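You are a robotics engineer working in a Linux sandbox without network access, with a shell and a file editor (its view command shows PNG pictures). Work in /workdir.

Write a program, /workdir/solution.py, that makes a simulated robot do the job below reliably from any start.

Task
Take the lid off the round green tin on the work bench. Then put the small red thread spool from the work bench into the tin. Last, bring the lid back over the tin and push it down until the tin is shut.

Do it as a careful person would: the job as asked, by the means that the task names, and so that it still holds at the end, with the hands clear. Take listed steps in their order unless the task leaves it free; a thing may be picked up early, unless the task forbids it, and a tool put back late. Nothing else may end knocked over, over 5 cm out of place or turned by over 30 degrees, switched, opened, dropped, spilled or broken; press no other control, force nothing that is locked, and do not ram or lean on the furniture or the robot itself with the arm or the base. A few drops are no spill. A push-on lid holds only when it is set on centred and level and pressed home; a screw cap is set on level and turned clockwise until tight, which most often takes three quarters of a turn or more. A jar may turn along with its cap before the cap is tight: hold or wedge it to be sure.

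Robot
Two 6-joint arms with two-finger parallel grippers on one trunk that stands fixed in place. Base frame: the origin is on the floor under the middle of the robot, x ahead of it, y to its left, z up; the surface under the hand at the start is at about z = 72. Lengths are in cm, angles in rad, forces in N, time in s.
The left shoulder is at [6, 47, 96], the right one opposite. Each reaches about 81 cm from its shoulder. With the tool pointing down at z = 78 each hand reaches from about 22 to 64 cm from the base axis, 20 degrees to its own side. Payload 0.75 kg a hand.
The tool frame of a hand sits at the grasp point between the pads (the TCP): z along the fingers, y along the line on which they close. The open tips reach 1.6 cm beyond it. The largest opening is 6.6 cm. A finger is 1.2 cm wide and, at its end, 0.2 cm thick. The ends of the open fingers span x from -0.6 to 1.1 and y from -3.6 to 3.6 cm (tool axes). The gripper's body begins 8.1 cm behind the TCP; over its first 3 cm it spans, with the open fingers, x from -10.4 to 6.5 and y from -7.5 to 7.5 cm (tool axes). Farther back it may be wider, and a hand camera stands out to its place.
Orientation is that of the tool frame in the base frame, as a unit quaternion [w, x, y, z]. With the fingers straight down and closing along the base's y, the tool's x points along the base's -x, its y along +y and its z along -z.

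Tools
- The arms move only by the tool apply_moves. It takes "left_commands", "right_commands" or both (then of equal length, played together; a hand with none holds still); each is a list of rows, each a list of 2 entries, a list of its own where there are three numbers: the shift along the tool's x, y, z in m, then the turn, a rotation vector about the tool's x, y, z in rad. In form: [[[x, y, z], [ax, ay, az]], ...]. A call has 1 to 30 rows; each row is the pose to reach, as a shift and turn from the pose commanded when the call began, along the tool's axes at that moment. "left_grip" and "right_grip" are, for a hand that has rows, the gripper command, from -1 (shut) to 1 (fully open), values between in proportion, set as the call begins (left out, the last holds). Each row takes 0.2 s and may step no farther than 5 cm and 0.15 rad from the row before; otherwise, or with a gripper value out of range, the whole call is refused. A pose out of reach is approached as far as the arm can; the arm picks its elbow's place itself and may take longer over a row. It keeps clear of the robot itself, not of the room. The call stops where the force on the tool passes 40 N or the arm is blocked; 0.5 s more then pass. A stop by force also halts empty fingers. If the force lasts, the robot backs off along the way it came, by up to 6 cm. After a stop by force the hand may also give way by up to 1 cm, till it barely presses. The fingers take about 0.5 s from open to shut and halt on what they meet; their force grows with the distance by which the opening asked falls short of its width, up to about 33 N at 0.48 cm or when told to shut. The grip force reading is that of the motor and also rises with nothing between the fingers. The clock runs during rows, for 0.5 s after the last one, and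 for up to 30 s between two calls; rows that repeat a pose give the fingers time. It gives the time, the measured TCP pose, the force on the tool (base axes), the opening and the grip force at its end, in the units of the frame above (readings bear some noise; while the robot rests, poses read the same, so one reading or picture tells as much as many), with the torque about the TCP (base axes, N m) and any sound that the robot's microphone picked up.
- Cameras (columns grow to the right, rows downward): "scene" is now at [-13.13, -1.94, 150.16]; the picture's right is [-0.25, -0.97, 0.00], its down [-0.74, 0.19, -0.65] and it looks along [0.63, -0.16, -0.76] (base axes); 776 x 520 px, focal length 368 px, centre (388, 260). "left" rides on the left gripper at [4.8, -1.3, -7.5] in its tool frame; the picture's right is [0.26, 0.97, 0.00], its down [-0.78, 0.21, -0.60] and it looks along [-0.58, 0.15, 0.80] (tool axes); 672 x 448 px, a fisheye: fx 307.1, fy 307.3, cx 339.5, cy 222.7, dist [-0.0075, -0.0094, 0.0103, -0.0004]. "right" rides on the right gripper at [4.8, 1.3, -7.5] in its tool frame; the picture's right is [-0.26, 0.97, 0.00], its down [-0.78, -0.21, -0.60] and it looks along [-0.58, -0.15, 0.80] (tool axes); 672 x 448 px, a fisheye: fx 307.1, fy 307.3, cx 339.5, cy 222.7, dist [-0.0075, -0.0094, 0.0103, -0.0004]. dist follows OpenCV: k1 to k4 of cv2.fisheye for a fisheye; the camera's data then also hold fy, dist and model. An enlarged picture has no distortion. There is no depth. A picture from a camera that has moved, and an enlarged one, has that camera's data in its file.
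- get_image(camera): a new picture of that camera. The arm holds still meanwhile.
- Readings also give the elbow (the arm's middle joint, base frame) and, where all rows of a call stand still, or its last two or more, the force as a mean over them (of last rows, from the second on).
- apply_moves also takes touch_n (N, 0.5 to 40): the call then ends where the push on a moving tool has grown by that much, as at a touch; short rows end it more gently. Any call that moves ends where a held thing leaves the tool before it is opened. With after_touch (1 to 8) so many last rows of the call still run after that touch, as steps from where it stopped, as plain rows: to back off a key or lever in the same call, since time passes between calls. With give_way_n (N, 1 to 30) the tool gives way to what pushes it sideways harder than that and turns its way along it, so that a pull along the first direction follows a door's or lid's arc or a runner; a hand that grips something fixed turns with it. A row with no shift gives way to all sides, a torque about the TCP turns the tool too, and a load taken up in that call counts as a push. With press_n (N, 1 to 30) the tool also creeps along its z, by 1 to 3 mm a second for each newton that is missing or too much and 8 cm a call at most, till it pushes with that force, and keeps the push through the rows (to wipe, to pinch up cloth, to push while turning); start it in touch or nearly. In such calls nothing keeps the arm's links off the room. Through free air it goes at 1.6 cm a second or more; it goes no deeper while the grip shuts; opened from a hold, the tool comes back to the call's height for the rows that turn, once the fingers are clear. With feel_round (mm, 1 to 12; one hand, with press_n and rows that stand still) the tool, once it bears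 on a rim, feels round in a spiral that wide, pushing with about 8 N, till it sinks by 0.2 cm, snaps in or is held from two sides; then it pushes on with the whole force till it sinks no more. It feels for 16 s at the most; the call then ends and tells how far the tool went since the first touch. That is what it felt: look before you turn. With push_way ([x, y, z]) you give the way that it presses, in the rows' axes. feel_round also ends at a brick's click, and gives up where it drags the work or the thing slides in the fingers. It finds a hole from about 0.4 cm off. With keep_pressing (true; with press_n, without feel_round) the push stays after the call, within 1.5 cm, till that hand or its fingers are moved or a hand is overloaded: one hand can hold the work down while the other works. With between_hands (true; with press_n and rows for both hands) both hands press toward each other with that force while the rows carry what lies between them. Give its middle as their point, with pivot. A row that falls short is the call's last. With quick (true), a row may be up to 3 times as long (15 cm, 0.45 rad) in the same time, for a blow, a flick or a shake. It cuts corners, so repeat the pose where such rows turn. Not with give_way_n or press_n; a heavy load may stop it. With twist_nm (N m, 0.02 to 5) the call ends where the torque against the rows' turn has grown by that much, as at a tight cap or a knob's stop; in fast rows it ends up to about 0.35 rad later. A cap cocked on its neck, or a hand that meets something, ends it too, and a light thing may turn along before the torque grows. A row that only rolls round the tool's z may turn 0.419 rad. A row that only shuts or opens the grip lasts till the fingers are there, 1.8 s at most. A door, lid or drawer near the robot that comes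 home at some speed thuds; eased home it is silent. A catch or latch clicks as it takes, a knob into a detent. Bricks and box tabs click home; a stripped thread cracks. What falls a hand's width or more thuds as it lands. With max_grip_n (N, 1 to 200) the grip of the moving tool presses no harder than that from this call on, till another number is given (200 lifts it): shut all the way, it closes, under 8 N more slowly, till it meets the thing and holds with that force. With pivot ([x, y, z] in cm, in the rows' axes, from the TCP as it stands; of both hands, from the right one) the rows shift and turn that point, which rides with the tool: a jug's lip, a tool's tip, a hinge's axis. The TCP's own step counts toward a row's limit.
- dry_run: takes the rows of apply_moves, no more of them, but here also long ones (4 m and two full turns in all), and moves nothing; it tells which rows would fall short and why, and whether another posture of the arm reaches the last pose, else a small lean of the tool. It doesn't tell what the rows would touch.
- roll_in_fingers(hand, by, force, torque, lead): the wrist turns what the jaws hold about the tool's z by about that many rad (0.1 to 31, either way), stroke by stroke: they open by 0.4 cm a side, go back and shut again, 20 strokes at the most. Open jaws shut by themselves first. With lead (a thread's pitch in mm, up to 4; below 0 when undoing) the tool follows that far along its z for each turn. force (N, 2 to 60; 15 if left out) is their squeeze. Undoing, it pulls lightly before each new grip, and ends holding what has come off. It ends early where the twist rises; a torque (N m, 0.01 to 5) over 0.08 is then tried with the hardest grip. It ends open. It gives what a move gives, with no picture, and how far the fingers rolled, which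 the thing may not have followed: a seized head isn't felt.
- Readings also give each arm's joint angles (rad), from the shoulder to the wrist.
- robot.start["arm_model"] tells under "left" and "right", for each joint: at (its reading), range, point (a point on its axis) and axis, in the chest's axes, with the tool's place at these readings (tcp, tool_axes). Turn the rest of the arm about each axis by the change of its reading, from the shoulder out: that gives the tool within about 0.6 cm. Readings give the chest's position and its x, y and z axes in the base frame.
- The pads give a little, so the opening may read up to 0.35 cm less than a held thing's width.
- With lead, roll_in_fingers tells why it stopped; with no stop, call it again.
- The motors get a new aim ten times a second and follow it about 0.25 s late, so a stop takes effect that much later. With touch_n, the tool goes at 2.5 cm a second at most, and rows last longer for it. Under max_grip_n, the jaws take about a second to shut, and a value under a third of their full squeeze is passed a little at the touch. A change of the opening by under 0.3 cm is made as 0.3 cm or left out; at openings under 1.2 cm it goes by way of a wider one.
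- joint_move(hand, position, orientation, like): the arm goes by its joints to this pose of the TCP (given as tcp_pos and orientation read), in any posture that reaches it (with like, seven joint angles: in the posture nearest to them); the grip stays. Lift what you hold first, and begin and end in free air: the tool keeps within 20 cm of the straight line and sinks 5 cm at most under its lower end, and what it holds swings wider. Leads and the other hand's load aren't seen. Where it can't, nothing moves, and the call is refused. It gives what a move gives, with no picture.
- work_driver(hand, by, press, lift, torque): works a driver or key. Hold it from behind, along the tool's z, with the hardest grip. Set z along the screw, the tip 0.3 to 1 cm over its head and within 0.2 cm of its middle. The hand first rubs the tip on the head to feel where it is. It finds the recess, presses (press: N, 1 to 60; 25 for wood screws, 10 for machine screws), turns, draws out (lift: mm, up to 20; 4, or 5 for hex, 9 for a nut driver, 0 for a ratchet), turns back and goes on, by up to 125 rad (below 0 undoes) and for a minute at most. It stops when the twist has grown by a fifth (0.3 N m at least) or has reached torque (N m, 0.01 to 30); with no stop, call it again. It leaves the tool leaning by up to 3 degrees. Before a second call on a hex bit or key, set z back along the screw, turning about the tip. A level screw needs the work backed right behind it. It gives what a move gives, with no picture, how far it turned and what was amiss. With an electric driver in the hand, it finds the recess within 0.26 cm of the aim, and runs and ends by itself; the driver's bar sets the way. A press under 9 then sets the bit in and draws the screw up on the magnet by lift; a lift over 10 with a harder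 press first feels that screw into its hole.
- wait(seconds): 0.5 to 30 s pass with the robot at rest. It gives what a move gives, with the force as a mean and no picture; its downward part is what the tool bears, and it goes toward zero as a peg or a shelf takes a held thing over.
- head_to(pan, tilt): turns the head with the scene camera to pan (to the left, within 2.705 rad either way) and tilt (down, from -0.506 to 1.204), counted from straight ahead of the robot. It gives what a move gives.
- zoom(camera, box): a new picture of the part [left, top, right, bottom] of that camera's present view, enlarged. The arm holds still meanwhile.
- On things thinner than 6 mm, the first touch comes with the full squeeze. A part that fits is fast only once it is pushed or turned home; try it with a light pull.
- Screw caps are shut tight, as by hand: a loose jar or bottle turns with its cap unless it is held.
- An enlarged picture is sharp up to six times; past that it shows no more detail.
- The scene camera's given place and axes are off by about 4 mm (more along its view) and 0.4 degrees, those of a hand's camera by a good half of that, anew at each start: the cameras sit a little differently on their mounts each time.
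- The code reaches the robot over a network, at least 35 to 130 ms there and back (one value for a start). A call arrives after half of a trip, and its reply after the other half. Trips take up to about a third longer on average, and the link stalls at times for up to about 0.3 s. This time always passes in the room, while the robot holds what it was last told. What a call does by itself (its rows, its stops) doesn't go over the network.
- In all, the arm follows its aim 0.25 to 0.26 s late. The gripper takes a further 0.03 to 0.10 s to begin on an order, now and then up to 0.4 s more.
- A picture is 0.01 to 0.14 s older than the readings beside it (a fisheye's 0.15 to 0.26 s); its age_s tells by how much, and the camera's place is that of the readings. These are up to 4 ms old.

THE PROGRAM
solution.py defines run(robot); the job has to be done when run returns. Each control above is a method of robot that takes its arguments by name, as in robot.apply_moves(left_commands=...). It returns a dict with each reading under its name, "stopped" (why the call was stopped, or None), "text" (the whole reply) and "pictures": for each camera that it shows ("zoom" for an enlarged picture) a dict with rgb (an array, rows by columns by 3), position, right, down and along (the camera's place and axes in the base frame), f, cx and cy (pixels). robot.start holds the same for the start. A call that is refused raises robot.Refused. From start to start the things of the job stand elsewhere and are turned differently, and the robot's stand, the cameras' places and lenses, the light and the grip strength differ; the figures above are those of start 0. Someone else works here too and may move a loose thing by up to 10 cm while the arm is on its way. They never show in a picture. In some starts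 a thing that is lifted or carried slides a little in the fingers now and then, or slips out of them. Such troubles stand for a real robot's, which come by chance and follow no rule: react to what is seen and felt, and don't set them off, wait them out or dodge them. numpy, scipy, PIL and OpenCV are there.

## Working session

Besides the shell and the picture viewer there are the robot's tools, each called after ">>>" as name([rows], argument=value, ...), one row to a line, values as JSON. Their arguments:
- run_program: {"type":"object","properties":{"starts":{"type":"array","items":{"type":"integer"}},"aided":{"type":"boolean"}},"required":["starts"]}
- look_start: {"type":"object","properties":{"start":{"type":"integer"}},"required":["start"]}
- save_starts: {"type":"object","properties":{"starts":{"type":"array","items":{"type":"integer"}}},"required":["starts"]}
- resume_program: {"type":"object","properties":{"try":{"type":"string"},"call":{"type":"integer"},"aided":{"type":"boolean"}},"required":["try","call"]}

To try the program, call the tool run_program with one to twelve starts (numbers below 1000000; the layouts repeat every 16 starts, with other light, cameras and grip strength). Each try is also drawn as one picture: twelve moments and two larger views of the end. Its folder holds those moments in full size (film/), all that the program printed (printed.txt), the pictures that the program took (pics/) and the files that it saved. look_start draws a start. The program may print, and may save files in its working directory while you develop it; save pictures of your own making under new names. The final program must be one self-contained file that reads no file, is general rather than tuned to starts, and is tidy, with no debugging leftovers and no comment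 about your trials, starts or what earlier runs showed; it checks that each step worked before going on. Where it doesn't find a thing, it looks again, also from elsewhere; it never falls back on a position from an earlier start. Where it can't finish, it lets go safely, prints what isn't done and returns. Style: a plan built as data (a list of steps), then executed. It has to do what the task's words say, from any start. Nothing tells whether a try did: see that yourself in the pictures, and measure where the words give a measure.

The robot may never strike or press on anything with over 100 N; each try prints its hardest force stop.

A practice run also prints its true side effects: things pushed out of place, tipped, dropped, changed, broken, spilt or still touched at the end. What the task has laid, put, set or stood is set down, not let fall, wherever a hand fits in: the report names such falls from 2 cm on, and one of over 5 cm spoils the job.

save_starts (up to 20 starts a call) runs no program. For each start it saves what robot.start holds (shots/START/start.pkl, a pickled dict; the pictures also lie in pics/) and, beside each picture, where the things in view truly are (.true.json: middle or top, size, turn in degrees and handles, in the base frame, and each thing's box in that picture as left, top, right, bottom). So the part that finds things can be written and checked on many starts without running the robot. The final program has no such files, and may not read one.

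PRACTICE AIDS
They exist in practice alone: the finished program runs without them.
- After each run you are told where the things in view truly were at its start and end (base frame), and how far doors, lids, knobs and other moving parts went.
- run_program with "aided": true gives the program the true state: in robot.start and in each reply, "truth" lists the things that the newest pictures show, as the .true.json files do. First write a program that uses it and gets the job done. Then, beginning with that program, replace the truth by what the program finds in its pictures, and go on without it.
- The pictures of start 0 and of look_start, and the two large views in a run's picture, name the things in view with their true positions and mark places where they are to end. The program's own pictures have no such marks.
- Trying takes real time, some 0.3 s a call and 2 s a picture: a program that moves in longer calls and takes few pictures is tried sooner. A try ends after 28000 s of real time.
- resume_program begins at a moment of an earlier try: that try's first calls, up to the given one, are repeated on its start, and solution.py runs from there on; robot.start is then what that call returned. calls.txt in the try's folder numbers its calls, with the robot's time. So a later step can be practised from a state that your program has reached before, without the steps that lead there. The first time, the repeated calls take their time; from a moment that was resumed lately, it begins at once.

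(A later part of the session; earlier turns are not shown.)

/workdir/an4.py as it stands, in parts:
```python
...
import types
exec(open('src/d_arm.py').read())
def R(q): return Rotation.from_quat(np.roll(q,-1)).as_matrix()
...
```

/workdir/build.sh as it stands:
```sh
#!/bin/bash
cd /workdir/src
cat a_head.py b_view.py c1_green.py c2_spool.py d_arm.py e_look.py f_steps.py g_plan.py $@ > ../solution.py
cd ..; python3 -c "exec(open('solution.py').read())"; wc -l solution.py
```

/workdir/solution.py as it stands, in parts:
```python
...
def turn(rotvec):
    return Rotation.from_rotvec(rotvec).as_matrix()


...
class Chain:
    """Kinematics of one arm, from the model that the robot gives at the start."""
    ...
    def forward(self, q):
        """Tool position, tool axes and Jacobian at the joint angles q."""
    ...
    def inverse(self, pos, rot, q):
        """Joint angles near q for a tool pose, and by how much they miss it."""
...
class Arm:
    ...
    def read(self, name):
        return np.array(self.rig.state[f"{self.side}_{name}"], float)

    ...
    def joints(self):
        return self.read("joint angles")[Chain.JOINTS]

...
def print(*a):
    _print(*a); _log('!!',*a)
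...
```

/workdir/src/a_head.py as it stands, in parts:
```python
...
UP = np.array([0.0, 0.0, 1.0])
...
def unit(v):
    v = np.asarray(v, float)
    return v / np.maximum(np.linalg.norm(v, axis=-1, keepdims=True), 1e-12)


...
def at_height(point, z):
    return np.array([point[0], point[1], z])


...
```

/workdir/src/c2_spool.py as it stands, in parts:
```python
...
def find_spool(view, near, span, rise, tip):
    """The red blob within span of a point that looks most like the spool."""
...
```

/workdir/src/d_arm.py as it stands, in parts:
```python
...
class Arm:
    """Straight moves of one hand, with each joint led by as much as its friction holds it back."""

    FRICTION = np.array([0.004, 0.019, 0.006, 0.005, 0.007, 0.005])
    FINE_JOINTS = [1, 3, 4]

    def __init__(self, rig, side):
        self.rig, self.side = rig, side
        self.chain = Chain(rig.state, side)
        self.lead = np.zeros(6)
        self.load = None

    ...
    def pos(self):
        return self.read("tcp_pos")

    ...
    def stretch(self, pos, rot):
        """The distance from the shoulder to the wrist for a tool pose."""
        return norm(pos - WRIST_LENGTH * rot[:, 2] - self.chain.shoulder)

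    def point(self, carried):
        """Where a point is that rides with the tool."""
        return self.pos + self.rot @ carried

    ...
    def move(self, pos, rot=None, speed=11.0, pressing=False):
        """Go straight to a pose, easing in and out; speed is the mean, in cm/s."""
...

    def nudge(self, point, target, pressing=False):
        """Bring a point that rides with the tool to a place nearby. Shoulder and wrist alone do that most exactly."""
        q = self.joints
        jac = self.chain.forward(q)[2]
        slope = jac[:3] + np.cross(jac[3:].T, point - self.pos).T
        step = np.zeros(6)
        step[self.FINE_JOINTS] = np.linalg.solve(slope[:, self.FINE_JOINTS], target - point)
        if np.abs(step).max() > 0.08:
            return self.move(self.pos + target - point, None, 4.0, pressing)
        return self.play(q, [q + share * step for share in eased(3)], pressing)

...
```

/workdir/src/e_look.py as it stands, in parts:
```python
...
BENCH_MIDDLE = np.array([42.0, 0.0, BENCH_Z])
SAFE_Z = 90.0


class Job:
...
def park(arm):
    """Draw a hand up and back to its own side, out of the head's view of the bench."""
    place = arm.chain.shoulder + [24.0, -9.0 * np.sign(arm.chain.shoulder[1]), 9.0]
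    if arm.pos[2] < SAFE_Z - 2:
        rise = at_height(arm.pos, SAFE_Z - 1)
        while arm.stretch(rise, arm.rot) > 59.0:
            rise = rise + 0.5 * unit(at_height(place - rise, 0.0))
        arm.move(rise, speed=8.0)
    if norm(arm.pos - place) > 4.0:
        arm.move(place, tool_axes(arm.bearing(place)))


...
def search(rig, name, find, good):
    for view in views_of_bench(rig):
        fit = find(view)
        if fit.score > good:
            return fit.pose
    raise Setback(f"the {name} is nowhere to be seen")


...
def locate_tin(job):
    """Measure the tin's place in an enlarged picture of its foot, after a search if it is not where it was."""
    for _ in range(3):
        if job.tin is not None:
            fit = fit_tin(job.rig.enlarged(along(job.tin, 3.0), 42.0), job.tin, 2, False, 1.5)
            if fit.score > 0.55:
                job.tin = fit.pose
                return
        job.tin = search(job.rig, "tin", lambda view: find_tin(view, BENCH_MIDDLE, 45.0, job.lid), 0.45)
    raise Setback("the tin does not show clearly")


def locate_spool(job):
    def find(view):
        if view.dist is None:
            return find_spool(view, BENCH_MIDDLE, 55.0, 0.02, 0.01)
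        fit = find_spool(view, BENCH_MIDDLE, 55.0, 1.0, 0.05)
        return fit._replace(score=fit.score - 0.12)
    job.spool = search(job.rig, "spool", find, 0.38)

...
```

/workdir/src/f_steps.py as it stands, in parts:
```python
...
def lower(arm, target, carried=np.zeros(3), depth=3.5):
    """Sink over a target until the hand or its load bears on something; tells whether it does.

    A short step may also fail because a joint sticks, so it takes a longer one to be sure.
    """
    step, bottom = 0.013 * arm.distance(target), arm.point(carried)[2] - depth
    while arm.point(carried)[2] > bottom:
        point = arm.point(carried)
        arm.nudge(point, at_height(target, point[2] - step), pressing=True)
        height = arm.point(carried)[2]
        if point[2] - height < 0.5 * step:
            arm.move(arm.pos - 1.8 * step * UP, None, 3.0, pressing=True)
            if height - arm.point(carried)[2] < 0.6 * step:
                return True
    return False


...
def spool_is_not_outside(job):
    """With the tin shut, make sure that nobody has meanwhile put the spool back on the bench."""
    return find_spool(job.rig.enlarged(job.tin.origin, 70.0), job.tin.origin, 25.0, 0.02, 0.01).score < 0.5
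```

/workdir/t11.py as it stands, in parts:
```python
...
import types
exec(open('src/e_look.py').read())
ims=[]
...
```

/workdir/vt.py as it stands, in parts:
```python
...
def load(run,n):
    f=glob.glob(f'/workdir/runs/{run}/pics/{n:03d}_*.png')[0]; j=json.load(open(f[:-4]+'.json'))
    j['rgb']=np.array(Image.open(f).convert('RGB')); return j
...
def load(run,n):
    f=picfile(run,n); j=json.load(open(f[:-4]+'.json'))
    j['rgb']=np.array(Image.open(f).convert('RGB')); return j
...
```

```bash
cd /workdir && cat > an6.py <<'EOF'
import json,glob,pickle,numpy as np
exec(open('solution.py').read().split('import time as _time')[0])
np.set_printoptions(precision=1,suppress=True,linewidth=220)
import sys
for d in sorted(glob.glob(sys.argv[1])):
    s=int(d.split('start')[1])
    st=pickle.load(open(f'shots/{s%16}/start.pkl','rb'))
    try:
        C={c['n']:c for c in map(json.loads,open(d+'/calls.jsonl'))}
        Jn=list(map(json.loads,open(d+'/joints.txt')))
    except Exception as e: continue
    ch={k:Chain(st,k) for k in('left','right')}
    out={(k,i,t):[] for k in ch for i in range(6) for t in 'rs'}; last={k:np.zeros(6) for k in ch}
    for j in Jn:
        n=j['n'];k=j['side']; q0=np.array(j['q0']);q1=np.array(j['q1']); c=ch[k]
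        if n not in C: continue
        row=C[n]['a'][k+'_commands'][-1]; qs=q0+j['lead0']
        tcp,tool,_=c.forward(qs); aim,_=c.inverse(tcp+tool@np.array(row[0])*100,tool@turn(row[1]),qs)
        dl=(aim-qs)-(q1-q0); dq=q1-q0
        for i in range(6):
            if abs(dq[i])>0.0025:
                if 'nudge' in j['who'][0]+j['who'][1] and last[k][i]!=0 and not C[n]['r']['stopped'] and (i!=1 or not j['pressing']):
                    out[k,i,'r' if np.sign(dq[i])!=last[k][i] else 's'].append(dl[i]*np.sign(dq[i])*1000)
                last[k][i]=np.sign(dq[i])
    print(d)
    for k in ch:
        for i in (1,3,4):
            if out[k,i,'r']: print('  ',k,i,'rev',np.array(out[k,i,'r']),'same',np.array(out[k,i,'s']))
EOF
python3 an6.py 'runs/01[34]_start*'
```

```text
runs/013_start25
   left 3 rev [3.8 5.8 7. ] same []
   right 3 rev [ 3.6  7.1 -1.8 10.9] same [ -8.  -17.2  -5.5]
   right 4 rev [-0.5  3.6  8.1  6.9 21.9 -7.3] same [ 0.7 10.2 -4.7 -0.5]
runs/013_start30
   left 3 rev [3.3] same [-7.4]
   left 4 rev [13.8  6.3] same [6.9]
   right 3 rev [-1.   8.6  7.6  1.2  0.9  5.   5.   3.8  0.7 -3.1  0.1] same [10.4 -2.1]
   right 4 rev [16.2  6.   5.1 12.6 13.3  8.2  2.4 15.2 11.   3.5] same [10.9  3.7 -0.6  0.4 -7.   4.3  8.3]
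runs/013_start31
   left 3 rev [20.9  1.2] same []
   right 3 rev [3.7 3.7 6.3 4.8] same [-4.4  2.4]
   right 4 rev [ 4.7 -1.  10.1  8.6 -2.5] same [ 8.2 -4.  16.7]
runs/014_start32
   left 3 rev [10.4  3.7  2.1] same []
   right 3 rev [-17.7  -3.4  -3.2] same [-7.9]
   right 4 rev [ 2.8  0.9  1.  12.6  9. ] same [3.6 7.5 2.6 1.6 3.5]
runs/014_start33
   left 4 rev [7.1 8. ] same [4.1 1.8]
   right 3 rev [ 5.8  0.9  4.   0.4  2.6 -4. ] same [-0.9]
   right 4 rev [-2.5 -3.3  6.5 12.8  2.8  5.7 11.8  2.2  0.6  8.5] same [ 7.3 -7.4  7.   4.1  4.1  4.5]
runs/014_start34
   right 1 rev [37.4 46.9] same [-3.5  7.7 -0.1  7.3]
   right 3 rev [ 4.8  6.9  8.   3.5  6.9 -3.6] same [-0.8  4.2  0. ]
   right 4 rev [10.5 -2.   1.3  5.7 -4.   5.7 -3.   4.5  7.8  6.9] same [  1.7   1.5  -0.2   0.8  -0.6   1.3 -10.3  11.7  -8.1  -0.9 -14.1   7.4  -3.4   1.9]
runs/014_start35
   left 3 rev [9.8] same []
   left 4 rev [-0.  9.] same []
   right 3 rev [ 0.2  6.5 -3.9 -8.7 -1.4] same [-15.]
   right 4 rev [10.3  0.1 17.3] same [  8.    1.2   4.5  -6.4   6.1 -12.9  -8.6]
runs/014_start36
   right 1 rev [53.1] same [ 1.4 -1.5 -2.5]
   right 3 rev [ 0.8  0.3  0.1  8.5 -4.8  8.4] same [-1.9 -2.1 10.8  0.9 -1.4  8.9  2.6 -3.9 11.9 -0.6 -6.7  3.6]
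   right 4 rev [ 10.    8.1   9.5  15.4   9.5   2.4   9.3   4.6  13.6  20.2   7.5  13.9   6.6 -12.8   9.4   9.7   1.4   0.4   9.8   9.8] same [  1.6   0.    2.9  -4.8   4.6 -13.1  -1.8  -8.8]
runs/014_start38
   right 3 rev [-1.2  5.8  2.   5.7 -0.7 -2. ] same [ -0.4  -6.4  -4.6 -10.4]
   right 4 rev [ 6.3  3.4 -8.3 -1.1] same [ 2.8 -5.8  9.7 -3.4 -2.7 -0.8 11.7  1.5  4.7]
```

```bash
cd /workdir && grep -h 'find_spool scene' runs/01[0-4]_start*/dbg.txt | awk '{print $4}' | sort -n | tr '\n' ' '; echo; grep -h 'spool hand' runs/01[0-4]_start*/dbg.txt | awk '{print $4}' | sort -n | tr '\n' ' '; echo; grep -h 'find_lid scene' runs/01[0-4]_start*/dbg.txt | awk '{print $4}' | sort -n | tr '\n' ' '; echo;  grep -h 'find_lid hand' runs/01[0-4]_start*/dbg.txt | awk '{print $4}' | sort -n | tr '\n' ' '; echo; grep -H 'find_spool scene 0.[345]' runs/01[0-4]_start*/dbg.txt; cat t4.py | head -40
```

```text
0.0 0.01 0.03 0.04 0.06 0.39 0.58 0.62 0.62 0.63 0.64 0.65 0.66 0.67 0.67 0.67 0.67 0.67 0.67 0.67 0.68 0.68 0.68 0.68 0.68 0.69 0.69 0.69 0.69 0.69 0.69 0.69 0.69 0.69 0.69 0.7 0.7 0.7 0.7 0.7 0.7 0.7 0.7 0.71 0.71 0.71 0.71 0.71 0.71 0.72 0.72 0.72 0.72 0.72 0.73 0.74 0.75 0.75 0.76 0.76 
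0.0 0.0 0.13 0.49 0.5 0.61 0.63 0.63 0.64 0.66 0.66 0.66 0.66 0.68 0.68 0.69 0.69 0.69 0.69 0.69 0.7 0.7 0.7 0.7 0.71 0.71 0.71 0.71 0.71 0.71 0.72 0.72 0.72 0.72 0.72 0.72 0.73 0.73 0.73 0.73 0.73 0.73 0.73 0.73 0.74 0.74 0.74 0.74 0.74 0.74 0.74 0.74 0.74 0.74 0.74 0.74 0.74 0.74 0.75 0.75 0.75 0.75 0.75 0.75 0.75 0.75 0.75 0.75 0.75 0.75 0.75 0.75 0.75 0.75 0.75 0.75 0.75 0.76 0.76 0.76 0.76 0.76 0.76 0.76 0.77 0.77 0.77 0.77 0.77 0.77 0.77 0.77 0.77 0.77 0.78 0.78 0.79 
0.0 0.0 0.0 0.0 0.0 0.0 0.0 0.42 0.43 0.49 0.49 0.49 0.5 0.54 0.55 0.55 0.55 0.56 0.56 0.61 0.62 0.62 0.62 0.62 0.63 0.63 0.63 0.64 0.64 0.64 0.64 0.64 0.65 0.65 0.65 0.65 0.65 0.65 0.66 0.66 0.66 0.67 0.67 0.67 0.67 0.69 0.7 0.7 0.7 0.7 0.72 0.72 0.73 0.74 0.85 0.85 0.85 0.85 0.85 0.87 0.88 0.88 0.89 0.89 0.89 0.89 0.89 0.89 0.89 0.89 0.89 0.9 0.9 0.9 0.9 0.9 0.91 0.91 0.91 0.92 0.92 0.93 0.94 0.94 0.94 0.94 0.94 0.95 0.96 0.96 0.96 0.96 0.97 0.98 
0.51 0.52 0.57 0.63 0.64 0.64 0.64 0.65 0.66 0.67 0.67 0.67 0.68 0.68 0.68 0.69 0.69 0.69 0.7 0.7 0.7 0.7 0.7 0.7 0.7 0.71 0.71 0.71 0.71 0.71 0.72 0.73 0.74 0.74 0.74 0.74 0.75 0.75 0.75 0.75 0.76 0.76 0.76 0.76 0.76 0.77 0.77 0.77 0.77 0.77 0.78 0.78 0.78 0.78 0.78 0.79 0.79 0.79 0.79 0.79 0.79 0.79 0.79 0.79 0.79 0.79 0.79 0.8 0.8 0.8 0.8 0.8 0.8 0.8 0.8 0.8 0.81 0.81 0.81 0.81 0.81 0.81 0.81 0.81 0.81 0.81 0.81 0.82 0.82 0.82 0.82 0.82 0.82 0.82 0.83 0.83 0.83 0.83 0.83 0.83 0.83 0.83 0.83 0.83 0.83 0.83 0.83 0.83 0.83 0.83 0.84 0.84 0.84 0.84 0.84 0.84 0.84 0.85 0.85 0.85 0.85 0.85 0.85 0.85 0.85 0.85 0.85 0.86 0.86 0.86 0.86 0.86 0.86 0.86 0.86 0.86 0.86 0.86 0.86 0.86 0.86 0.86 0.86 0.86 0.86 0.86 0.86 0.86 0.87 0.87 0.87 0.87 0.87 0.87 0.87 0.87 0.87 0.87 0.87 0.87 0.88 0.88 0.88 0.88 0.88 0.88 0.88 0.88 0.88 0.88 0.88 0.88 0.89 0.89 0.89 0.89 0.89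 0.89 0.89 0.89 0.89 0.89 0.9 0.9 0.9 0.9 0.9 0.9 0.9 0.9 0.91 0.91 0.91 0.91 0.91 0.91 0.91 0.91 0.91 0.92 0.92 0.92 0.92 0.92 0.92 0.93 0.93 0.93 0.93 0.93 0.93 0.93 0.93 0.94 0.94 0.94 0.95 0.95 0.95 0.95 0.95 0.96 0.96 0.96 0.96 0.96 0.96 0.96 0.96 0.96 0.96 0.97 0.97 0.97 0.97 0.97 0.97 0.97 0.98 0.98 0.98 0.98 0.98 0.99 0.99 0.99 0.99 0.99 0.99 0.99 0.99 0.99 0.99 0.99 1.0 1.0 1.0 
runs/012_start28/dbg.txt:  * find_spool scene 0.58 [42.2  -7.01 74.15] tilt [-0.4   0.08] 1.4s
runs/014_start32/dbg.txt:  * find_spool scene 0.39 [52.99 10.56 73.4 ] tilt [43.89 36.83] 0.2s
from vt import *
d=pickle.load(open('shots/0/start.pkl','rb'))
print(d.keys()); print(json.dumps(d['arm_model']['left'])); print({k:v for k,v in d['pictures']['left'].items() if k!='rgb'})
for s in range(16):
    th=json.load(open(f'shots/{s}/pics/000_scene.true.json'))['things']; T=truth(th)
    d=pickle.load(open(f'shots/{s}/start.pkl','rb'))
    L=np.array([6,47]); R=np.array([6,-47])
    print(s,T['tin'][:2],T['spool'][:2],'tin L/R %.0f %.0f spool L/R %.0f %.0f'%(norm(T['tin'][:2]-L),norm(T['tin'][:2]-R),norm(T['spool'][:2]-L),norm(T['spool'][:2]-R)), d['left_tcp_pos'],d['right_tcp_pos'],d['chest position'])
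```

```bash
cd /workdir && python3 - <<'EOF'
def sub(f,a,b):
    s=open(f).read(); assert s.count(a)==1,(f,a,s.count(a)); open(f,'w').write(s.replace(a,b))
sub('src/d_arm.py','FRICTION = np.array([0.004, 0.019, 0.006, 0.005, 0.007, 0.005])','FRICTION = np.array([0.004, 0.02, 0.006, 0.003, 0.0045, 0.004])')
sub('src/d_arm.py','''    def nudge(self, point, target, pressing=False):
        """Bring a point that rides with the tool to a place nearby. Shoulder and wrist alone do that most exactly."""
''','''    def nudge(self, point, target, pressing=False, sink=0.0):
        """Bring a point that rides with the tool to a place nearby. Shoulder and wrist alone do that most exactly.

        The shoulder then turns on by itself as if to sink so far, which bears down without dragging sideways.
        """
''')
sub('src/d_arm.py','''            return self.move(self.pos + target - point, None, 4.0, pressing)
''','''            return self.move(self.pos + target - point - sink * UP, None, 4.0, pressing)
        step[1] -= sink / slope[2, 1]
''')
sub('src/f_steps.py','''        height = arm.point(carried)[2]
        if point[2] - height < 0.5 * step:
            arm.move(arm.pos - 1.8 * step * UP, None, 3.0, pressing=True)
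            if height - arm.point(carried)[2] < 0.6 * step:
                return True
''','''        before, point = point, arm.point(carried)
        if before[2] - point[2] < 0.4 * step:
            arm.nudge(point, at_height(target, point[2]), pressing=True, sink=2.0 * step)
            if point[2] - arm.point(carried)[2] < 0.7 * step:
                return True
''')
sub('src/e_look.py','''    if arm.pos[2] < SAFE_Z - 2:
        rise = at_height(arm.pos, SAFE_Z - 1)
        while arm.stretch(rise, arm.rot) > 59.0:
            rise = rise + 0.5 * unit(at_height(place - rise, 0.0))
        arm.move(rise, speed=8.0)
''','''    for _ in range(3):
        if arm.pos[2] < SAFE_Z - 2.5:
            rise = at_height(arm.pos, SAFE_Z - 1)
            while arm.stretch(rise, arm.rot) > 59.0:
                rise = rise + 0.5 * unit(at_height(place - rise, 0.0))
            arm.move(rise, speed=8.0)
''')
sub('src/e_look.py','''        fit = find_spool(view, BENCH_MIDDLE, 55.0, 1.0, 0.05)
        return fit._replace(score=fit.score - 0.12)
    job.spool = search(job.rig, "spool", find, 0.38)''','''        return find_spool(view, BENCH_MIDDLE, 55.0, 1.0, 0.05)
    job.spool = search(job.rig, "spool", find, SPOOL_MATCH)''')
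sub('src/e_look.py','SAFE_Z = 90.0\n','SAFE_Z = 90.0\nSPOOL_MATCH = 0.48\n')
sub('src/f_steps.py','0.02, 0.01).score < 0.5','0.02, 0.01).score < SPOOL_MATCH + 0.05')
EOF
./build.sh x_dbg.py
```

```text
1344 solution.py
```

>>> run_program(starts=[40,41,42,43,44,45], aided=true)

```text
start 40: the program ran to its end; ended at 163 s after 117 calls; force stops 0; side effects: none; picture: runs/015_start40/film.png
truly, at the start (base frame, cm): biscuit tin middle [41.9, -11.7, 76.2], turned -92.0 degrees; thread spool middle [34.6, 12.2, 74.1], turned -22.0 degrees; lid middle [41.9, -11.7, 80.8], turned -92.0 degrees; long wound shuttle middle [57.3, 10.7, 72.7], turned -91.0 degrees
truly, at the end (base frame, cm): biscuit tin middle [42.2, -11.3, 76.2], turned -92.0 degrees; thread spool middle [42.3, -11.9, 74.5], turned 32.0 degrees; lid middle [42.2, -11.3, 80.8], turned -92.0 degrees; kitchen scale tare button middle [55.3, -35.8, 73.9], slid to -0.0 (shut 0.0, open 0.2)
truly, parts that move: kitchen scale tare button slides from 0 (shut) to 2 (open) mm: -0 at the start, -0 to -0 on the way, -0 at the end; top left pedestal drawer slides from 0 (shut) to 425 (open) mm: 0 at the start, 0 to 0 on the way, 0 at the end; second left pedestal drawer slides from 0 (shut) to 425 (open) mm: 0 at the start, 0 to 0 on the way, 0 at the end; top right pedestal drawer slides from 0 (shut) to 425 (open) mm: 0 at the start, 0 to 0 on the way, 0 at the end
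Done: the spool is in the tin and the tin is shut.

start 41: the program ran to its end; ended at 124 s after 91 calls; force stops 0; side effects: none; picture: runs/015_start41/film.png
truly, at the start (base frame, cm): biscuit tin middle [40.9, -0.8, 76.2], turned -87.0 degrees; thread spool middle [29.8, 16.5, 74.1], turned 155.0 degrees; lid middle [40.9, -0.8, 80.8], turned -87.0 degrees; long wound shuttle middle [54.3, 22.8, 72.7], turned -86.0 degrees; weaving comb middle [62.6, 20.5, 72.5], turned -94.0 degrees; kitchen scale tare button middle [56.4, -23.6, 73.9], slid to -0.0 (shut 0.0, open 0.2); pick-up stick middle [69.9, 25.0, 72.2], turned -89.0 degrees; kitchen scale middle [64.8, -17.7, 72.9], turned -87.0 degrees
truly, at the end (base frame, cm): biscuit tin middle [40.7, -0.9, 76.2], turned -87.0 degrees; thread spool middle [39.3, 0.1, 74.5], turned 155.0 degrees; long wound shuttle middle [54.3, 22.8, 72.7], turned -86.0 degrees; kitchen scale tare button middle [56.4, -23.6, 73.9], slid to -0.0 (shut 0.0, open 0.2)
truly, parts that move: kitchen scale tare button slides from 0 (shut) to 2 (open) mm: -0 at the start, -0 to -0 on the way, -0 at the end; top left pedestal drawer slides from 0 (shut) to 425 (open) mm: 0 at the start, 0 to 0 on the way, 0 at the end; top right pedestal drawer slides from 0 (shut) to 425 (open) mm: 0 at the start, 0 to 0 on the way, 0 at the end; second right pedestal drawer slides from 0 (shut) to 425 (open) mm: 0 at the start, 0 to 0 on the way, 0 at the end
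Trying to take the lid off the tin: the lid slipped out of the fingers.
Done: the spool is in the tin and the tin is shut.

start 42: the program ran to its end; ended at 157 s after 119 calls; force stops 0; side effects: none; picture: runs/015_start42/film.png
truly, at the start (base frame, cm): biscuit tin middle [45.5, -10.1, 76.2], turned -89.0 degrees; thread spool middle [35.8, 15.0, 74.1], turned -117.0 degrees; lid middle [45.5, -10.1, 80.8], turned -89.0 degrees; kitchen scale tare button middle [60.4, -33.3, 73.9], slid to -0.0 (shut 0.0, open 0.2)
truly, at the end (base frame, cm): biscuit tin middle [45.4, -10.1, 76.2], turned -89.0 degrees; thread spool middle [46.1, -9.9, 74.5], turned -143.0 degrees; lid middle [45.4, -10.1, 80.8], turned -88.0 degrees; kitchen scale tare button middle [60.4, -33.3, 73.9], slid to -0.0 (shut 0.0, open 0.2)
truly, parts that move: kitchen scale tare button slides from 0 (shut) to 2 (open) mm: -0 at the start, -0 to -0 on the way, -0 at the end; top left pedestal drawer slides from 0 (shut) to 425 (open) mm: 0 at the start, 0 to 0 on the way, 0 at the end; second left pedestal drawer slides from 0 (shut) to 425 (open) mm: 0 at the start, 0 to 0 on the way, 0 at the end; top right pedestal drawer slides from 0 (shut) to 425 (open) mm: 0 at the start, 0 to 0 on the way, 0 at the end; second right pedestal drawer slides from 0 (shut) to 425 (open) mm: 0 at the start, 0 to 0 on the way, 0 at the end
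Done: the spool is in the tin and the tin is shut.

start 43: the program ran to its end; ended at 125 s after 96 calls; force stops 0; side effects: none; picture: runs/015_start43/film.png
truly, at the start (base frame, cm): biscuit tin middle [37.1, -1.8, 76.2], turned -90.0 degrees; thread spool middle [30.0, 12.2, 74.1], turned 120.0 degrees; lid middle [37.1, -1.8, 80.8], turned -90.0 degrees; kitchen scale tare button middle [51.6, -25.2, 73.9], slid to -0.0 (shut 0.0, open 0.2); kitchen scale middle [60.2, -19.6, 72.9], turned -90.0 degrees; long wound shuttle middle [51.4, 21.3, 72.7], turned -88.0 degrees
truly, at the end (base frame, cm): biscuit tin middle [37.1, -1.6, 76.2], turned -90.0 degrees; thread spool middle [36.4, -1.0, 74.5], turned 119.0 degrees; kitchen scale tare button middle [51.6, -25.2, 73.9], slid to -0.0 (shut 0.0, open 0.2); long wound shuttle middle [51.4, 21.3, 72.7], turned -88.0 degrees; threading hook middle [58.8, 41.3, 72.4], turned -78.0 degrees; lid middle [37.1, -1.6, 80.8], turned -90.0 degrees
truly, parts that move: kitchen scale tare button slides from 0 (shut) to 2 (open) mm: -0 at the start, -0 to -0 on the way, -0 at the end
Done: the spool is in the tin and the tin is shut.

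start 44: the program ran to its end; ended at 177 s after 131 calls; force stops 0; side effects: none; picture: runs/015_start44/film.png
truly, at the start (base frame, cm): biscuit tin middle [41.6, -6.5, 76.2], turned -94.0 degrees; thread spool middle [44.8, 22.0, 74.1], turned -17.0 degrees; lid middle [41.6, -6.5, 80.8], turned -94.0 degrees; kitchen scale tare button middle [54.2, -31.1, 73.9], slid to -0.0 (shut 0.0, open 0.2); kitchen scale middle [63.2, -26.2, 72.9], turned -94.0 degrees
truly, at the end (base frame, cm): biscuit tin middle [41.8, -6.2, 76.2], turned -94.0 degrees; thread spool middle [41.5, -6.2, 74.5], turned -47.0 degrees; kitchen scale tare button middle [54.2, -31.1, 73.9], slid to -0.0 (shut 0.0, open 0.2); lid middle [41.8, -6.2, 80.8], turned -94.0 degrees
truly, parts that move: kitchen scale tare button slides from 0 (shut) to 2 (open) mm: -0 at the start, -0 to -0 on the way, -0 at the end; top left pedestal drawer slides from 0 (shut) to 425 (open) mm: 0 at the start, 0 to 0 on the way, 0 at the end; second left pedestal drawer slides from 0 (shut) to 425 (open) mm: 0 at the start, 0 to 0 on the way, 0 at the end; second right pedestal drawer slides from 0 (shut) to 425 (open) mm: 0 at the start, 0 to 0 on the way, 0 at the end
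Done: the spool is in the tin and the tin is shut.

start 45: the program ran to its end; ended at 136 s after 102 calls; force stops 0; side effects: none; picture: runs/015_start45/film.png
truly, at the start (base frame, cm): biscuit tin middle [40.1, -6.5, 76.2], turned -95.0 degrees; thread spool middle [42.6, 9.5, 74.1], turned -115.0 degrees; lid middle [40.1, -6.5, 80.8], turned -95.0 degrees; long wound shuttle middle [56.4, 15.3, 72.7], turned -93.0 degrees; weaving comb middle [64.3, 11.9, 72.5], turned -102.0 degrees
truly, at the end (base frame, cm): biscuit tin middle [40.2, -6.4, 76.2], turned -95.0 degrees; thread spool middle [39.7, -5.2, 74.5], turned -134.0 degrees; kitchen scale tare button middle [52.5, -31.1, 73.9], slid to -0.0 (shut 0.0, open 0.2); lid middle [40.2, -6.4, 80.8], turned -93.0 degrees
truly, parts that move: kitchen scale tare button slides from 0 (shut) to 2 (open) mm: -0 at the start, -0 to -0 on the way, -0 at the end; top left pedestal drawer slides from 0 (shut) to 425 (open) mm: 0 at the start, 0 to 0 on the way, 0 at the end
Done: the spool is in the tin and the tin is shut.
```

```bash
cd /workdir && for s in 40 41 42 43 44 45; do echo "#### $s"; sed -n '/-- ease_lid_on/,/== tin_is_shut/p' runs/015_start$s/dbg.txt | sed 's/ S\[.*//' | cut -c1-220; done; grep -B8 -A12 '!! Try' runs/015_start41/dbg.txt | cut -c1-240
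```

```text
#### 40
-- ease_lid_on
    104 nudge r t 144.2 p [ 43.06 -11.8   85.38] e [ 0.06  0.01 -0.09] F [-6 -5  4] ld [-1 18  1  4 -3 -3] o 2.0 L[ 42.   -11.6   81.52]/1 T[ 41.8 -11.7  72. ]/0
    105 nudge r t 145.4 p [ 42.95 -11.8   84.45] e [-0.09 -0.02 -0.27] F [-12 -11   1] ld [ 0 16  0  1 -7  1] o 2.0 L[ 41.8  -11.7   80.62]/1 T[ 41.8 -11.7  72. ]/0
    106 nudge r t 146.6 p [ 42.96 -11.9   83.65] e [-0.1  -0.15 -0.14] F [-11 -10   2] ld [ 0 16  0 -1 -9 -1] o 2.0 L[ 41.9  -11.8   79.82]/1 T[ 41.8 -11.7  72. ]/0
    107 nudge r t 147.8 p [ 42.97 -11.82  83.07] e [-0.1  -0.07  0.08] F [-17 -15   5] ld [  0  20   3   1 -13   1] o 2.0 L[ 41.9  -11.7   79.22]/0 T[ 41.8 -11.7  72. ]/0
    108 nudge r t 148.9 p [ 42.99 -11.83  82.96] e [-0.08 -0.08  0.54] F [-10 -11  11] ld [  0  30   0  -1 -15   0] o 2.0 heard: snap L[ 41.9  -11.6   79.12]/0 T[ 41.9 -11.6  72. ]/0
    109 nudge r t 150.1 p [ 43.01 -11.84  82.96] e [-0.06 -0.09  0.  ] F [-13 -13  15] ld [ 0 46  0  0 -9  2] o 2.0 L[ 41.9  -11.6   79.12]/0 T[ 41.9 -11.6  72. ]/0
== push_lid_home
    110 grip r t 151.7 p [ 43.33 -12.19  82.61] F [-15 -19  11] ld [ 0 46  0  0 -9  2] o 4.55 L[ 41.9  -11.6   79.12]/0 T[ 41.9 -11.6  72. ]/0
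    111 press r t 155.3 p [ 43.57 -11.9   82.59] F [ -6 -12  32] ld [0 0 0 0 0 0] o 4.53 L[ 42.1  -11.3   79.12]/0 T[ 42.1 -11.3  72. ]/0
    112 move r t 156.9 p [ 42.84 -12.13  84.7 ] e [-0.73 -0.23 -4.3 ] F [ 2  0 -8] ld [ -3 -28  -8   0   6  -6] o 4.6 L[ 42.2  -11.3   79.12]/0 T[ 42.2 -11.3  72. ]/0
    113 move r t 158.1 p [ 42.73 -12.08  88.59] e [-0.11  0.05 -0.41] F [ 1 -1 -8] ld [ -1 -24  -5   0   4  -6] o 4.6 L[ 42.2  -11.3   79.12]/0 T[ 42.2 -11.3  72. ]/0
    114 move r t 162.0 p [ 29.67 -37.97 105.24] e [-0.33  0.02  0.24] F [11  4  3] ld [ 0 -9  1 -4  6  3] o 4.6 L[ 42.2  -11.3   79.12]/0 T[ 42.2 -11.3  72. ]/0
== tin_is_shut
#### 41
-- ease_lid_on
    79 nudge r t 107.3 p [40.69  0.18 85.53] e [ 0.01 -0.01 -0.3 ] F [-11 -15   0] ld [ 0 17  1  4 -3  0] o 2.03 L[40.6  -1.1  81.42]/1 T[40.6 -0.9 72. ]/0
    80 nudge r t 108.6 p [40.63  0.18 84.57] e [-0.07 -0.04 -0.2 ] F [-11 -14   2] ld [ 0 18  0  0 -6 -2] o 2.03 L[40.6  -1.1  80.42]/0 T[40.6 -0.9 72. ]/0
    81 nudge r t 109.8 p [40.75  0.34 83.73] e [ 0.05  0.14 -0.08] F [-3 -5  2] ld [ 0 17  0 -1  2  0] o 2.03 L[40.7  -0.9  79.62]/1 T[40.6 -0.9 72. ]/0
    82 nudge r t 111.1 p [40.77  0.34 83.32] e [0.07 0.12 0.35] F [-11 -14   6] ld [ 0 26  0 -5 -1  0] o 2.03 L[40.7  -0.9  79.22]/0 T[40.6 -0.9 72. ]/0
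    83 nudge r t 112.3 p [40.78  0.4  83.2 ] e [0.08 0.2  0.64] F [-5 -8  9] ld [ 0 31  0 -1 -7  0] o 2.03 heard: snap L[40.7  -0.9  79.12]/0 T[40.7 -0.9 72. ]/0
    84 nudge r t 113.5 p [40.78  0.41 83.18] e [ 0.07  0.18 -0.02] F [-8 -8 14] ld [ 0 40 12 -6  2  0] o 2.03 L[40.7  -0.9  79.12]/0 T[40.7 -0.9 72. ]/0
== push_lid_home
    85 grip r t 116.0 p [40.81  0.44 83.21] F [5 7 1] ld [ 0 40 12 -6  2  0] o 4.63 L[40.7  -0.9  79.12]/0 T[40.7 -0.9 72. ]/0
    86 press r t 116.8 p [40.81  0.44 83.21] F [5 8 1] ld [0 0 0 0 0 0] o 4.63 right hand out of reach, approached as far as the arm can: row 1 (row 1: the arm can't take that pose from this posture; short by 0.0 cm and 
    87 move r t 118.3 p [41.11  0.61 89.25] e [0.3  0.17 0.25] F [ -7 -10  -6] ld [  0 -28   8   0  -6   3] o 4.63 L[40.7  -0.9  79.12]/0 T[40.7 -0.9 72. ]/0
    88 move r t 123.2 p [ 29.58 -37.85 105.14] e [-0.43  0.15  0.14] F [11  6  3] ld [-6 -9  0 -4  6 -6] o 4.63 L[40.7  -0.9  79.12]/0 T[40.7 -0.9 72. ]/0
== tin_is_shut
#### 42
-- ease_lid_on
    105 nudge r t 137.8 p [45.45 -8.87 85.33] e [ 0.14  0.01 -0.07] F [ 0 -1  3] ld [ 0 17  5  4 -4  0] o 2.01 L[ 45.2  -10.1   81.52]/0 T[ 45.3 -10.1  72. ]/0
    106 nudge r t 139.0 p [45.31 -8.89 85.32] e [-0.03 -0.02 -0.01] F [7 7 0] ld [0 0 0 4 3 1] o 2.01 L[ 45.1  -10.1   81.52]/1 T[ 45.3 -10.1  72. ]/0
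    107 nudge r t 140.1 p [45.33 -8.88 84.47] e [-0.02 -0.02 -0.14] F [-6 -6  2] ld [ 0 19 -2  0 -2  0] o 2.01 L[ 45.1  -10.1   80.72]/1 T[ 45.3 -10.1  72. ]/0
    108 nudge r t 141.3 p [45.48 -8.84 83.77] e [0.14 0.02 0.01] F [-1 -1  4] ld [ 2 19  0  2  0  0] o 2.01 L[ 45.2  -10.1   80.02]/1 T[ 45.3 -10.1  72. ]/0
    109 nudge r t 142.4 p [45.53 -8.83 83.19] e [0.19 0.04 0.13] F [3 3 5] ld [ 0 26 -5  7  7  0] o 2.01 L[ 45.3  -10.    79.42]/1 T[ 45.3 -10.1  72. ]/0
    110 nudge r t 143.6 p [45.56 -8.8  82.98] e [0.22 0.07 0.5 ] F [3 2 8] ld [ 0 29  0  8 -2  0] o 2.01 L[ 45.3  -10.    79.22]/1 T[ 45.3 -10.1  72. ]/0
    111 nudge r t 144.7 p [45.58 -8.87 82.87] e [ 0.23  0.   -0.11] F [-5 -6 13] ld [ 2 45 -2  4 13  2] o 2.01 heard: snap L[ 45.3  -10.1   79.12]/0 T[ 45.3 -10.1  72. ]/0
== push_lid_home
    112 grip r t 146.3 p [45.19 -8.79 82.4 ] F [-12 -11   8] ld [ 2 45 -2  4 13  2] o 4.6 L[ 45.3  -10.1   79.12]/0 T[ 45.3 -10.1  72. ]/0
    113 press r t 149.8 p [45.37 -8.73 82.38] F [-1  2 31] ld [0 0 0 0 0 0] o 4.6 L[ 45.4  -10.1   79.12]/0 T[ 45.4 -10.1  72. ]/0
    114 move r t 151.4 p [44.82 -9.31 85.06] e [-0.55 -0.58 -3.94] F [-1  0 -8] ld [  0 -28  -8   0   6   5] o 4.6 L[ 45.4  -10.1   79.12]/0 T[ 45.4 -10.1  72. ]/0
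    115 move r t 152.7 p [44.73 -9.37 88.52] e [-0.09 -0.06 -0.48] F [-1 -1 -8] ld [  0 -22  -8   1   6  -4] o 4.6 L[ 45.4  -10.1   79.12]/0 T[ 45.4 -10.1  72. ]/0
    116 move r t 156.7 p [ 29.97 -38.04 105.33] e [-0.   -0.04  0.35] F [11  6  3] ld [  2 -13   7  -4   6   2] o 4.6 L[ 45.4  -10.1   79.12]/0 T[ 45.4 -10.1  72. ]/0
== tin_is_shut
#### 43
-- ease_lid_on
    82 nudge r t 104.7 p [37.55 -1.11 84.99] e [ 0.05 -0.17 -0.49] F [-12 -17  -1] ld [ 0 15  2  4 -6 -1] o 1.98 L[36.9  -2.   81.12]/1 T[36.9 -1.9 72. ]/0
    83 nudge r t 105.9 p [37.61 -0.84 85.22] e [0.12 0.14 0.22] F [-14 -19  -4] ld [ 0  0  3  4 -5  0] o 1.98 L[37.   -1.7  81.32]/1 T[36.9 -1.9 72. ]/0
    84 nudge r t 107.0 p [37.46 -1.04 85.26] e [-0.06 -0.1   0.05] F [-3 -4 -2] ld [0 0 2 1 0 0] o 1.98 L[36.8  -2.   81.42]/1 T[36.9 -1.9 72. ]/0
    85 nudge r t 108.2 p [37.5  -1.02 84.24] e [-0.03 -0.11 -0.3 ] F [-13 -18   0] ld [ 0 14  0  0 -5  0] o 1.98 L[36.8  -1.9  80.42]/1 T[36.9 -1.9 72. ]/0
    86 nudge r t 109.4 p [37.54 -1.   83.16] e [-0.   -0.1  -0.36] F [-11 -18   1] ld [ 0 16  0  1 -3  0] o 1.98 L[36.9  -1.9  79.32]/1 T[36.9 -1.9 72. ]/0
    87 nudge r t 110.6 p [37.63 -0.92 82.94] e [ 0.1 -0.   0.5] F [-13 -20   9] ld [ 0 28  0  5 -8  0] o 1.98 heard: snap L[37.   -1.8  79.12]/0 T[37.  -1.8 72. ]/0
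    88 nudge r t 111.7 p [37.64 -0.9  82.94] e [0.1  0.01 0.  ] F [-5 -8 14] ld [ 0 44  5  7  4  0] o 1.98 L[37.   -1.8  79.12]/0 T[37.  -1.8 72. ]/0
== push_lid_home
    89 grip r t 113.3 p [37.97 -1.27 82.5 ] F [ -9 -17  10] ld [ 0 44  5  7  4  0] o 4.53 L[36.9  -1.8  79.12]/0 T[36.9 -1.8 72. ]/0
    90 press r t 116.9 p [38.07 -0.98 82.49] F [ 6  4 34] ld [0 0 0 0 0 0] o 4.5 L[37.   -1.6  79.12]/0 T[37.  -1.6 72. ]/0
    91 move r t 118.5 p [37.34 -1.38 84.62] e [-0.73 -0.4  -4.38] F [-3 -4 -8] ld [ -2 -28  -8  -2   6  -6] o 4.58 L[37.1  -1.6  79.12]/0 T[37.1 -1.6 72. ]/0
    92 move r t 119.6 p [37.27 -1.34 88.37] e [-0.07  0.04 -0.63] F [-2 -3 -9] ld [ -1 -27  -2   0   4  -5] o 4.58 L[37.1  -1.6  79.12]/0 T[37.1 -1.6 72. ]/0
    93 move r t 124.0 p [ 29.56 -38.12 105.31] e [-0.46 -0.12  0.31] F [11  5  4] ld [ 4 -6 -1 -4  6  4] o 4.58 L[37.1  -1.6  79.12]/0 T[37.1 -1.6 72. ]/0
== tin_is_shut
#### 44
-- ease_lid_on
    118 nudge r t 157.6 p [41.71 -6.52 85.99] e [ 0.12  0.04 -0.13] F [4 4 3] ld [ 0 18  2  4 -3 -1] o 1.98 L[41.7  -6.4  81.42]/0 T[41.5 -6.5 72. ]/0
    119 nudge r t 158.8 p [41.62 -6.62 84.95] e [-0.02 -0.1  -0.34] F [-13 -14   0] ld [ 2 13 -2  3 -4 -2] o 1.98 L[41.6  -6.6  80.42]/1 T[41.5 -6.5 72. ]/0
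    120 nudge r t 160.0 p [41.63 -6.62 84.04] e [-0.03 -0.11 -0.21] F [-6 -7  4] ld [-2 16  2  3 -7 -1] o 1.98 L[41.6  -6.5  79.52]/2 T[41.5 -6.5 72. ]/0
    121 nudge r t 161.2 p [41.64 -6.57 83.72] e [-0.02 -0.06  0.38] F [-12 -13   6] ld [  0  28   0   5 -12  -6] o 1.98 L[41.6  -6.5  79.22]/0 T[41.5 -6.5 72. ]/0
    122 nudge r t 162.4 p [41.62 -6.53 83.62] e [-0.04 -0.02  0.6 ] F [-16 -16   8] ld [  0  31   0   1 -14   0] o 1.98 heard: snap L[41.6  -6.5  79.12]/0 T[41.6 -6.5 72. ]/0
    123 nudge r t 163.6 p [41.62 -6.53 83.61] e [-0.05 -0.03 -0.01] F [-14 -14  14] ld [ 0 44  3 -1 -8  0] o 1.98 L[41.6  -6.5  79.12]/0 T[41.6 -6.5 72. ]/0
== push_lid_home
    124 grip r t 165.6 p [41.58 -6.72 82.63] F [-8 -9  8] ld [ 0 44  3 -1 -8  0] o 4.57 L[41.6  -6.5  79.12]/0 T[41.6 -6.5 72. ]/0
    125 press r t 169.1 p [41.87 -6.42 82.6 ] F [-11 -11  30] ld [0 0 0 0 0 0] o 4.61 L[41.8  -6.2  79.12]/0 T[41.8 -6.2 72. ]/0
    126 move r t 170.7 p [41.5  -6.94 84.64] e [-0.37 -0.52 -4.36] F [-2 -2 -9] ld [  1 -28  -8   0   6  -3] o 4.61 L[41.8  -6.2  79.12]/0 T[41.8 -6.2 72. ]/0
    127 move r t 171.9 p [41.44 -7.04 88.63] e [-0.06 -0.1  -0.37] F [-2 -2 -8] ld [  0 -23  -7   0   5  -2] o 4.61 L[41.8  -6.2  79.12]/0 T[41.8 -6.2 72. ]/0
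    128 move r t 175.9 p [ 29.66 -38.35 105.21] e [-0.33 -0.35  0.22] F [10  4  3] ld [ 3 -4 -4 -4  6  2] o 4.61 L[41.8  -6.2  79.12]/0 T[41.8 -6.2 72. ]/0
== tin_is_shut
#### 45
-- ease_lid_on
    87 nudge r t 114.7 p [40.4  -6.07 85.02] e [ 0.1  -0.14 -0.23] F [-7 -8  2] ld [-1 17  3  4 -6  0] o 2.0 L[40.1  -6.6  81.32]/1 T[40.1 -6.5 72. ]/0
    88 nudge r t 115.9 p [40.22 -5.89 85.  ] e [-0.11  0.08 -0.02] F [-5 -6 -3] ld [ 0 -1 -1  0 -3  0] o 2.0 L[39.9  -6.4  81.32]/1 T[40.1 -6.5 72. ]/0
    89 nudge r t 117.1 p [40.26 -5.91 85.  ] e [-0.08  0.06  0.  ] F [4 5 0] ld [ 1  0  0 -4  0  0] o 2.0 L[40.   -6.4  81.32]/1 T[40.1 -6.5 72. ]/0
    90 nudge r t 118.3 p [40.38 -6.02 84.01] e [ 0.05 -0.08 -0.3 ] F [-12 -13   0] ld [ 0 18 -2  0 -1  0] o 2.0 L[40.1  -6.6  80.32]/1 T[40.1 -6.5 72. ]/0
    91 nudge r t 119.5 p [40.46 -5.9  83.3 ] e [ 0.13  0.04 -0.02] F [-4 -5  3] ld [ 0 19  0  7  0  0] o 2.0 L[40.1  -6.5  79.62]/1 T[40.1 -6.5 72. ]/0
    92 nudge r t 120.8 p [40.43 -5.96 82.9 ] e [ 0.09 -0.04  0.29] F [-5 -7  7] ld [ 0 26  0  6 -6  0] o 2.0 L[40.1  -6.5  79.22]/0 T[40.1 -6.5 72. ]/0
    93 nudge r t 122.0 p [40.45 -5.94 82.76] e [ 0.12 -0.01  0.55] F [-6 -8 10] ld [  0  31   0   7 -10   0] o 2.0 heard: snap L[40.1  -6.5  79.12]/0 T[40.1 -6.5 72. ]/0
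    94 nudge r t 123.2 p [40.46 -5.94 82.76] e [ 0.13 -0.01  0.  ] F [ 0 -1 13] ld [ 0 44  2  7  7  0] o 2.0 L[40.1  -6.5  79.12]/0 T[40.1 -6.5 72. ]/0
== push_lid_home
    95 grip r t 125.2 p [40.43 -5.96 82.77] F [ -9 -12  -2] ld [ 0 44  2  7  7  0] o 4.6 L[40.1  -6.5  79.12]/0 T[40.1 -6.5 72. ]/0
    96 press r t 128.9 p [40.72 -5.69 82.33] F [-3  0 30] ld [0 0 0 0 0 0] o 4.56 L[40.2  -6.4  79.12]/0 T[40.2 -6.4 72. ]/0
    97 move r t 130.5 p [40.37 -6.02 85.22] e [-0.35 -0.33 -3.78] F [-1  0 -7] ld [  0 -28  -8  -1   6   5] o 4.6 L[40.2  -6.4  79.12]/0 T[40.2 -6.4 72. ]/0
    98 move r t 131.7 p [40.31 -6.05 88.48] e [-0.06 -0.03 -0.52] F [ 0  0 -7] ld [  0 -28  -2   0   0   3] o 4.6 L[40.2  -6.4  79.12]/0 T[40.2 -6.4 72. ]/0
    99 move r t 135.8 p [ 29.99 -38.3  105.18] e [-0.   -0.32  0.2 ] F [11  6  3] ld [  6 -12   4  -4   6   6] o 4.6 L[40.2  -6.4  79.12]/0 T[40.2 -6.4 72. ]/0
== tin_is_shut
  * find_lid hand 0.95 [40.23  0.25 83.05] tilt [-0.2  -2.67] 0.5s
== lay_lid_aside
    23 move r t 29.4 p [ 41.57 -25.03  87.32] e [-0.01  0.19  0.42] F [13  8 -5] ld [ -2 -14   4  -4  -2   6] o 1.9 L[ 40.7  -26.    83.12]/2 T[40.6 -0.9 72. ]/0 S[29.8 16.5 74.1]/0
  * find_lid hand 0.6 [ 40.98 -24.76  83.45] tilt [-1.09 -4.84] 0.5s
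    25 move r t 32.6 p [ 41.57 -24.95  77.06] e [-0.02  0.32 -0.01] F [2 0 4] ld [ 2 19  6 -4 -2  2] o 1.9 L[ 40.6  -25.8   72.92]/2 T[40.6 -0.9 72. ]/0 S[29.8 16.5 74.1]/0
    26 nudge r t 33.8 p [ 41.7  -25.32  76.57] e [ 0.11 -0.05  0.05] F [-1 -1  4] ld [ 0 21  0  7 -1 -7] o 1.9 L[ 40.7  -26.3   72.42]/1 T[40.6 -0.9 72. ]/0 S[29.8 16.5 74.1]/0
    27 nudge r t 35.1 p [ 41.63 -25.3   76.11] e [ 0.04 -0.03  0.08] F [-1 -2  7] ld [ -2  22   0  15  -3 -18] o 1.87 L[ 40.7  -26.3   72.02]/0 T[40.6 -0.9 72. ]/0 S[29.8 16.5 74.1]/0
    28 nudge r t 37.1 p [ 42.02 -25.05  76.17] e [0.43 0.22 0.6 ] F [0 0 0] ld [0 0 0 0 0 0] o 0.0 stopped in row 3 (right hand): the held thing left the tool;  L[ 40.4  -26.4   72.02]/0 T[40.6 -0.9 72. ]/0 S[29.8 16.5 74.1]/0
!! Trying to take the lid off the tin: the lid slipped out of the fingers.
    29 grip r t 38.9 p [ 42.04 -25.06  76.17] F [ 0 -2  1] ld [0 0 0 0 0 0] o 4.6 L[ 40.4  -26.4   72.02]/0 T[40.6 -0.9 72. ]/0 S[29.8 16.5 74.1]/0
    30 move r t 41.4 p [ 41.81 -25.14  88.68] e [-0.23 -0.08 -0.32] F [-1  0 -9] ld [  0 -21  -8  -4   6   6] o 4.6 L[ 40.4  -26.4   72.02]/0 T[40.6 -0.9 72. ]/0 S[29.8 16.5 74.1]/0
    31 move r t 44.2 p [ 29.85 -38.01 105.07] e [-0.16 -0.01  0.07] F [ 1  1 -9] ld [ -4 -13  -8  -3   6  -4] o 4.6 L[ 40.4  -26.4   72.02]/0 T[40.6 -0.9 72. ]/0 S[29.8 16.5 74.1]/0
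== tin_is_open
  * find_lid scene 0.85 [ 40.69 -26.6   72.  ] tilt [0. 0.] 0.3s
  * fit_tin scene 0.92 [40.84 -1.12 72.  ] tilt [0. 0.] 0.0s
== -> True
== pick_up_spool
  * fit_tin scene 0.91 [40.84 -1.13 72.  ] tilt [0. 0.] 0.0s
  * find_spool scene 0.69 [29.96 16.27 74.15] tilt [-0.26 -0.1 ] 0.6s
  way left ((0.0, np.float64(-0.7707368982362103)), WayIn(lean=np.float64(0.1), height=3.1, short=np.float64(0.75)))
  way right ((-2.581950834642832, np.float64(-3.975132897141288)), WayIn(lean=np.float64(0.40000000000000013), height=4.3, short=np.float64(0.0)))
```

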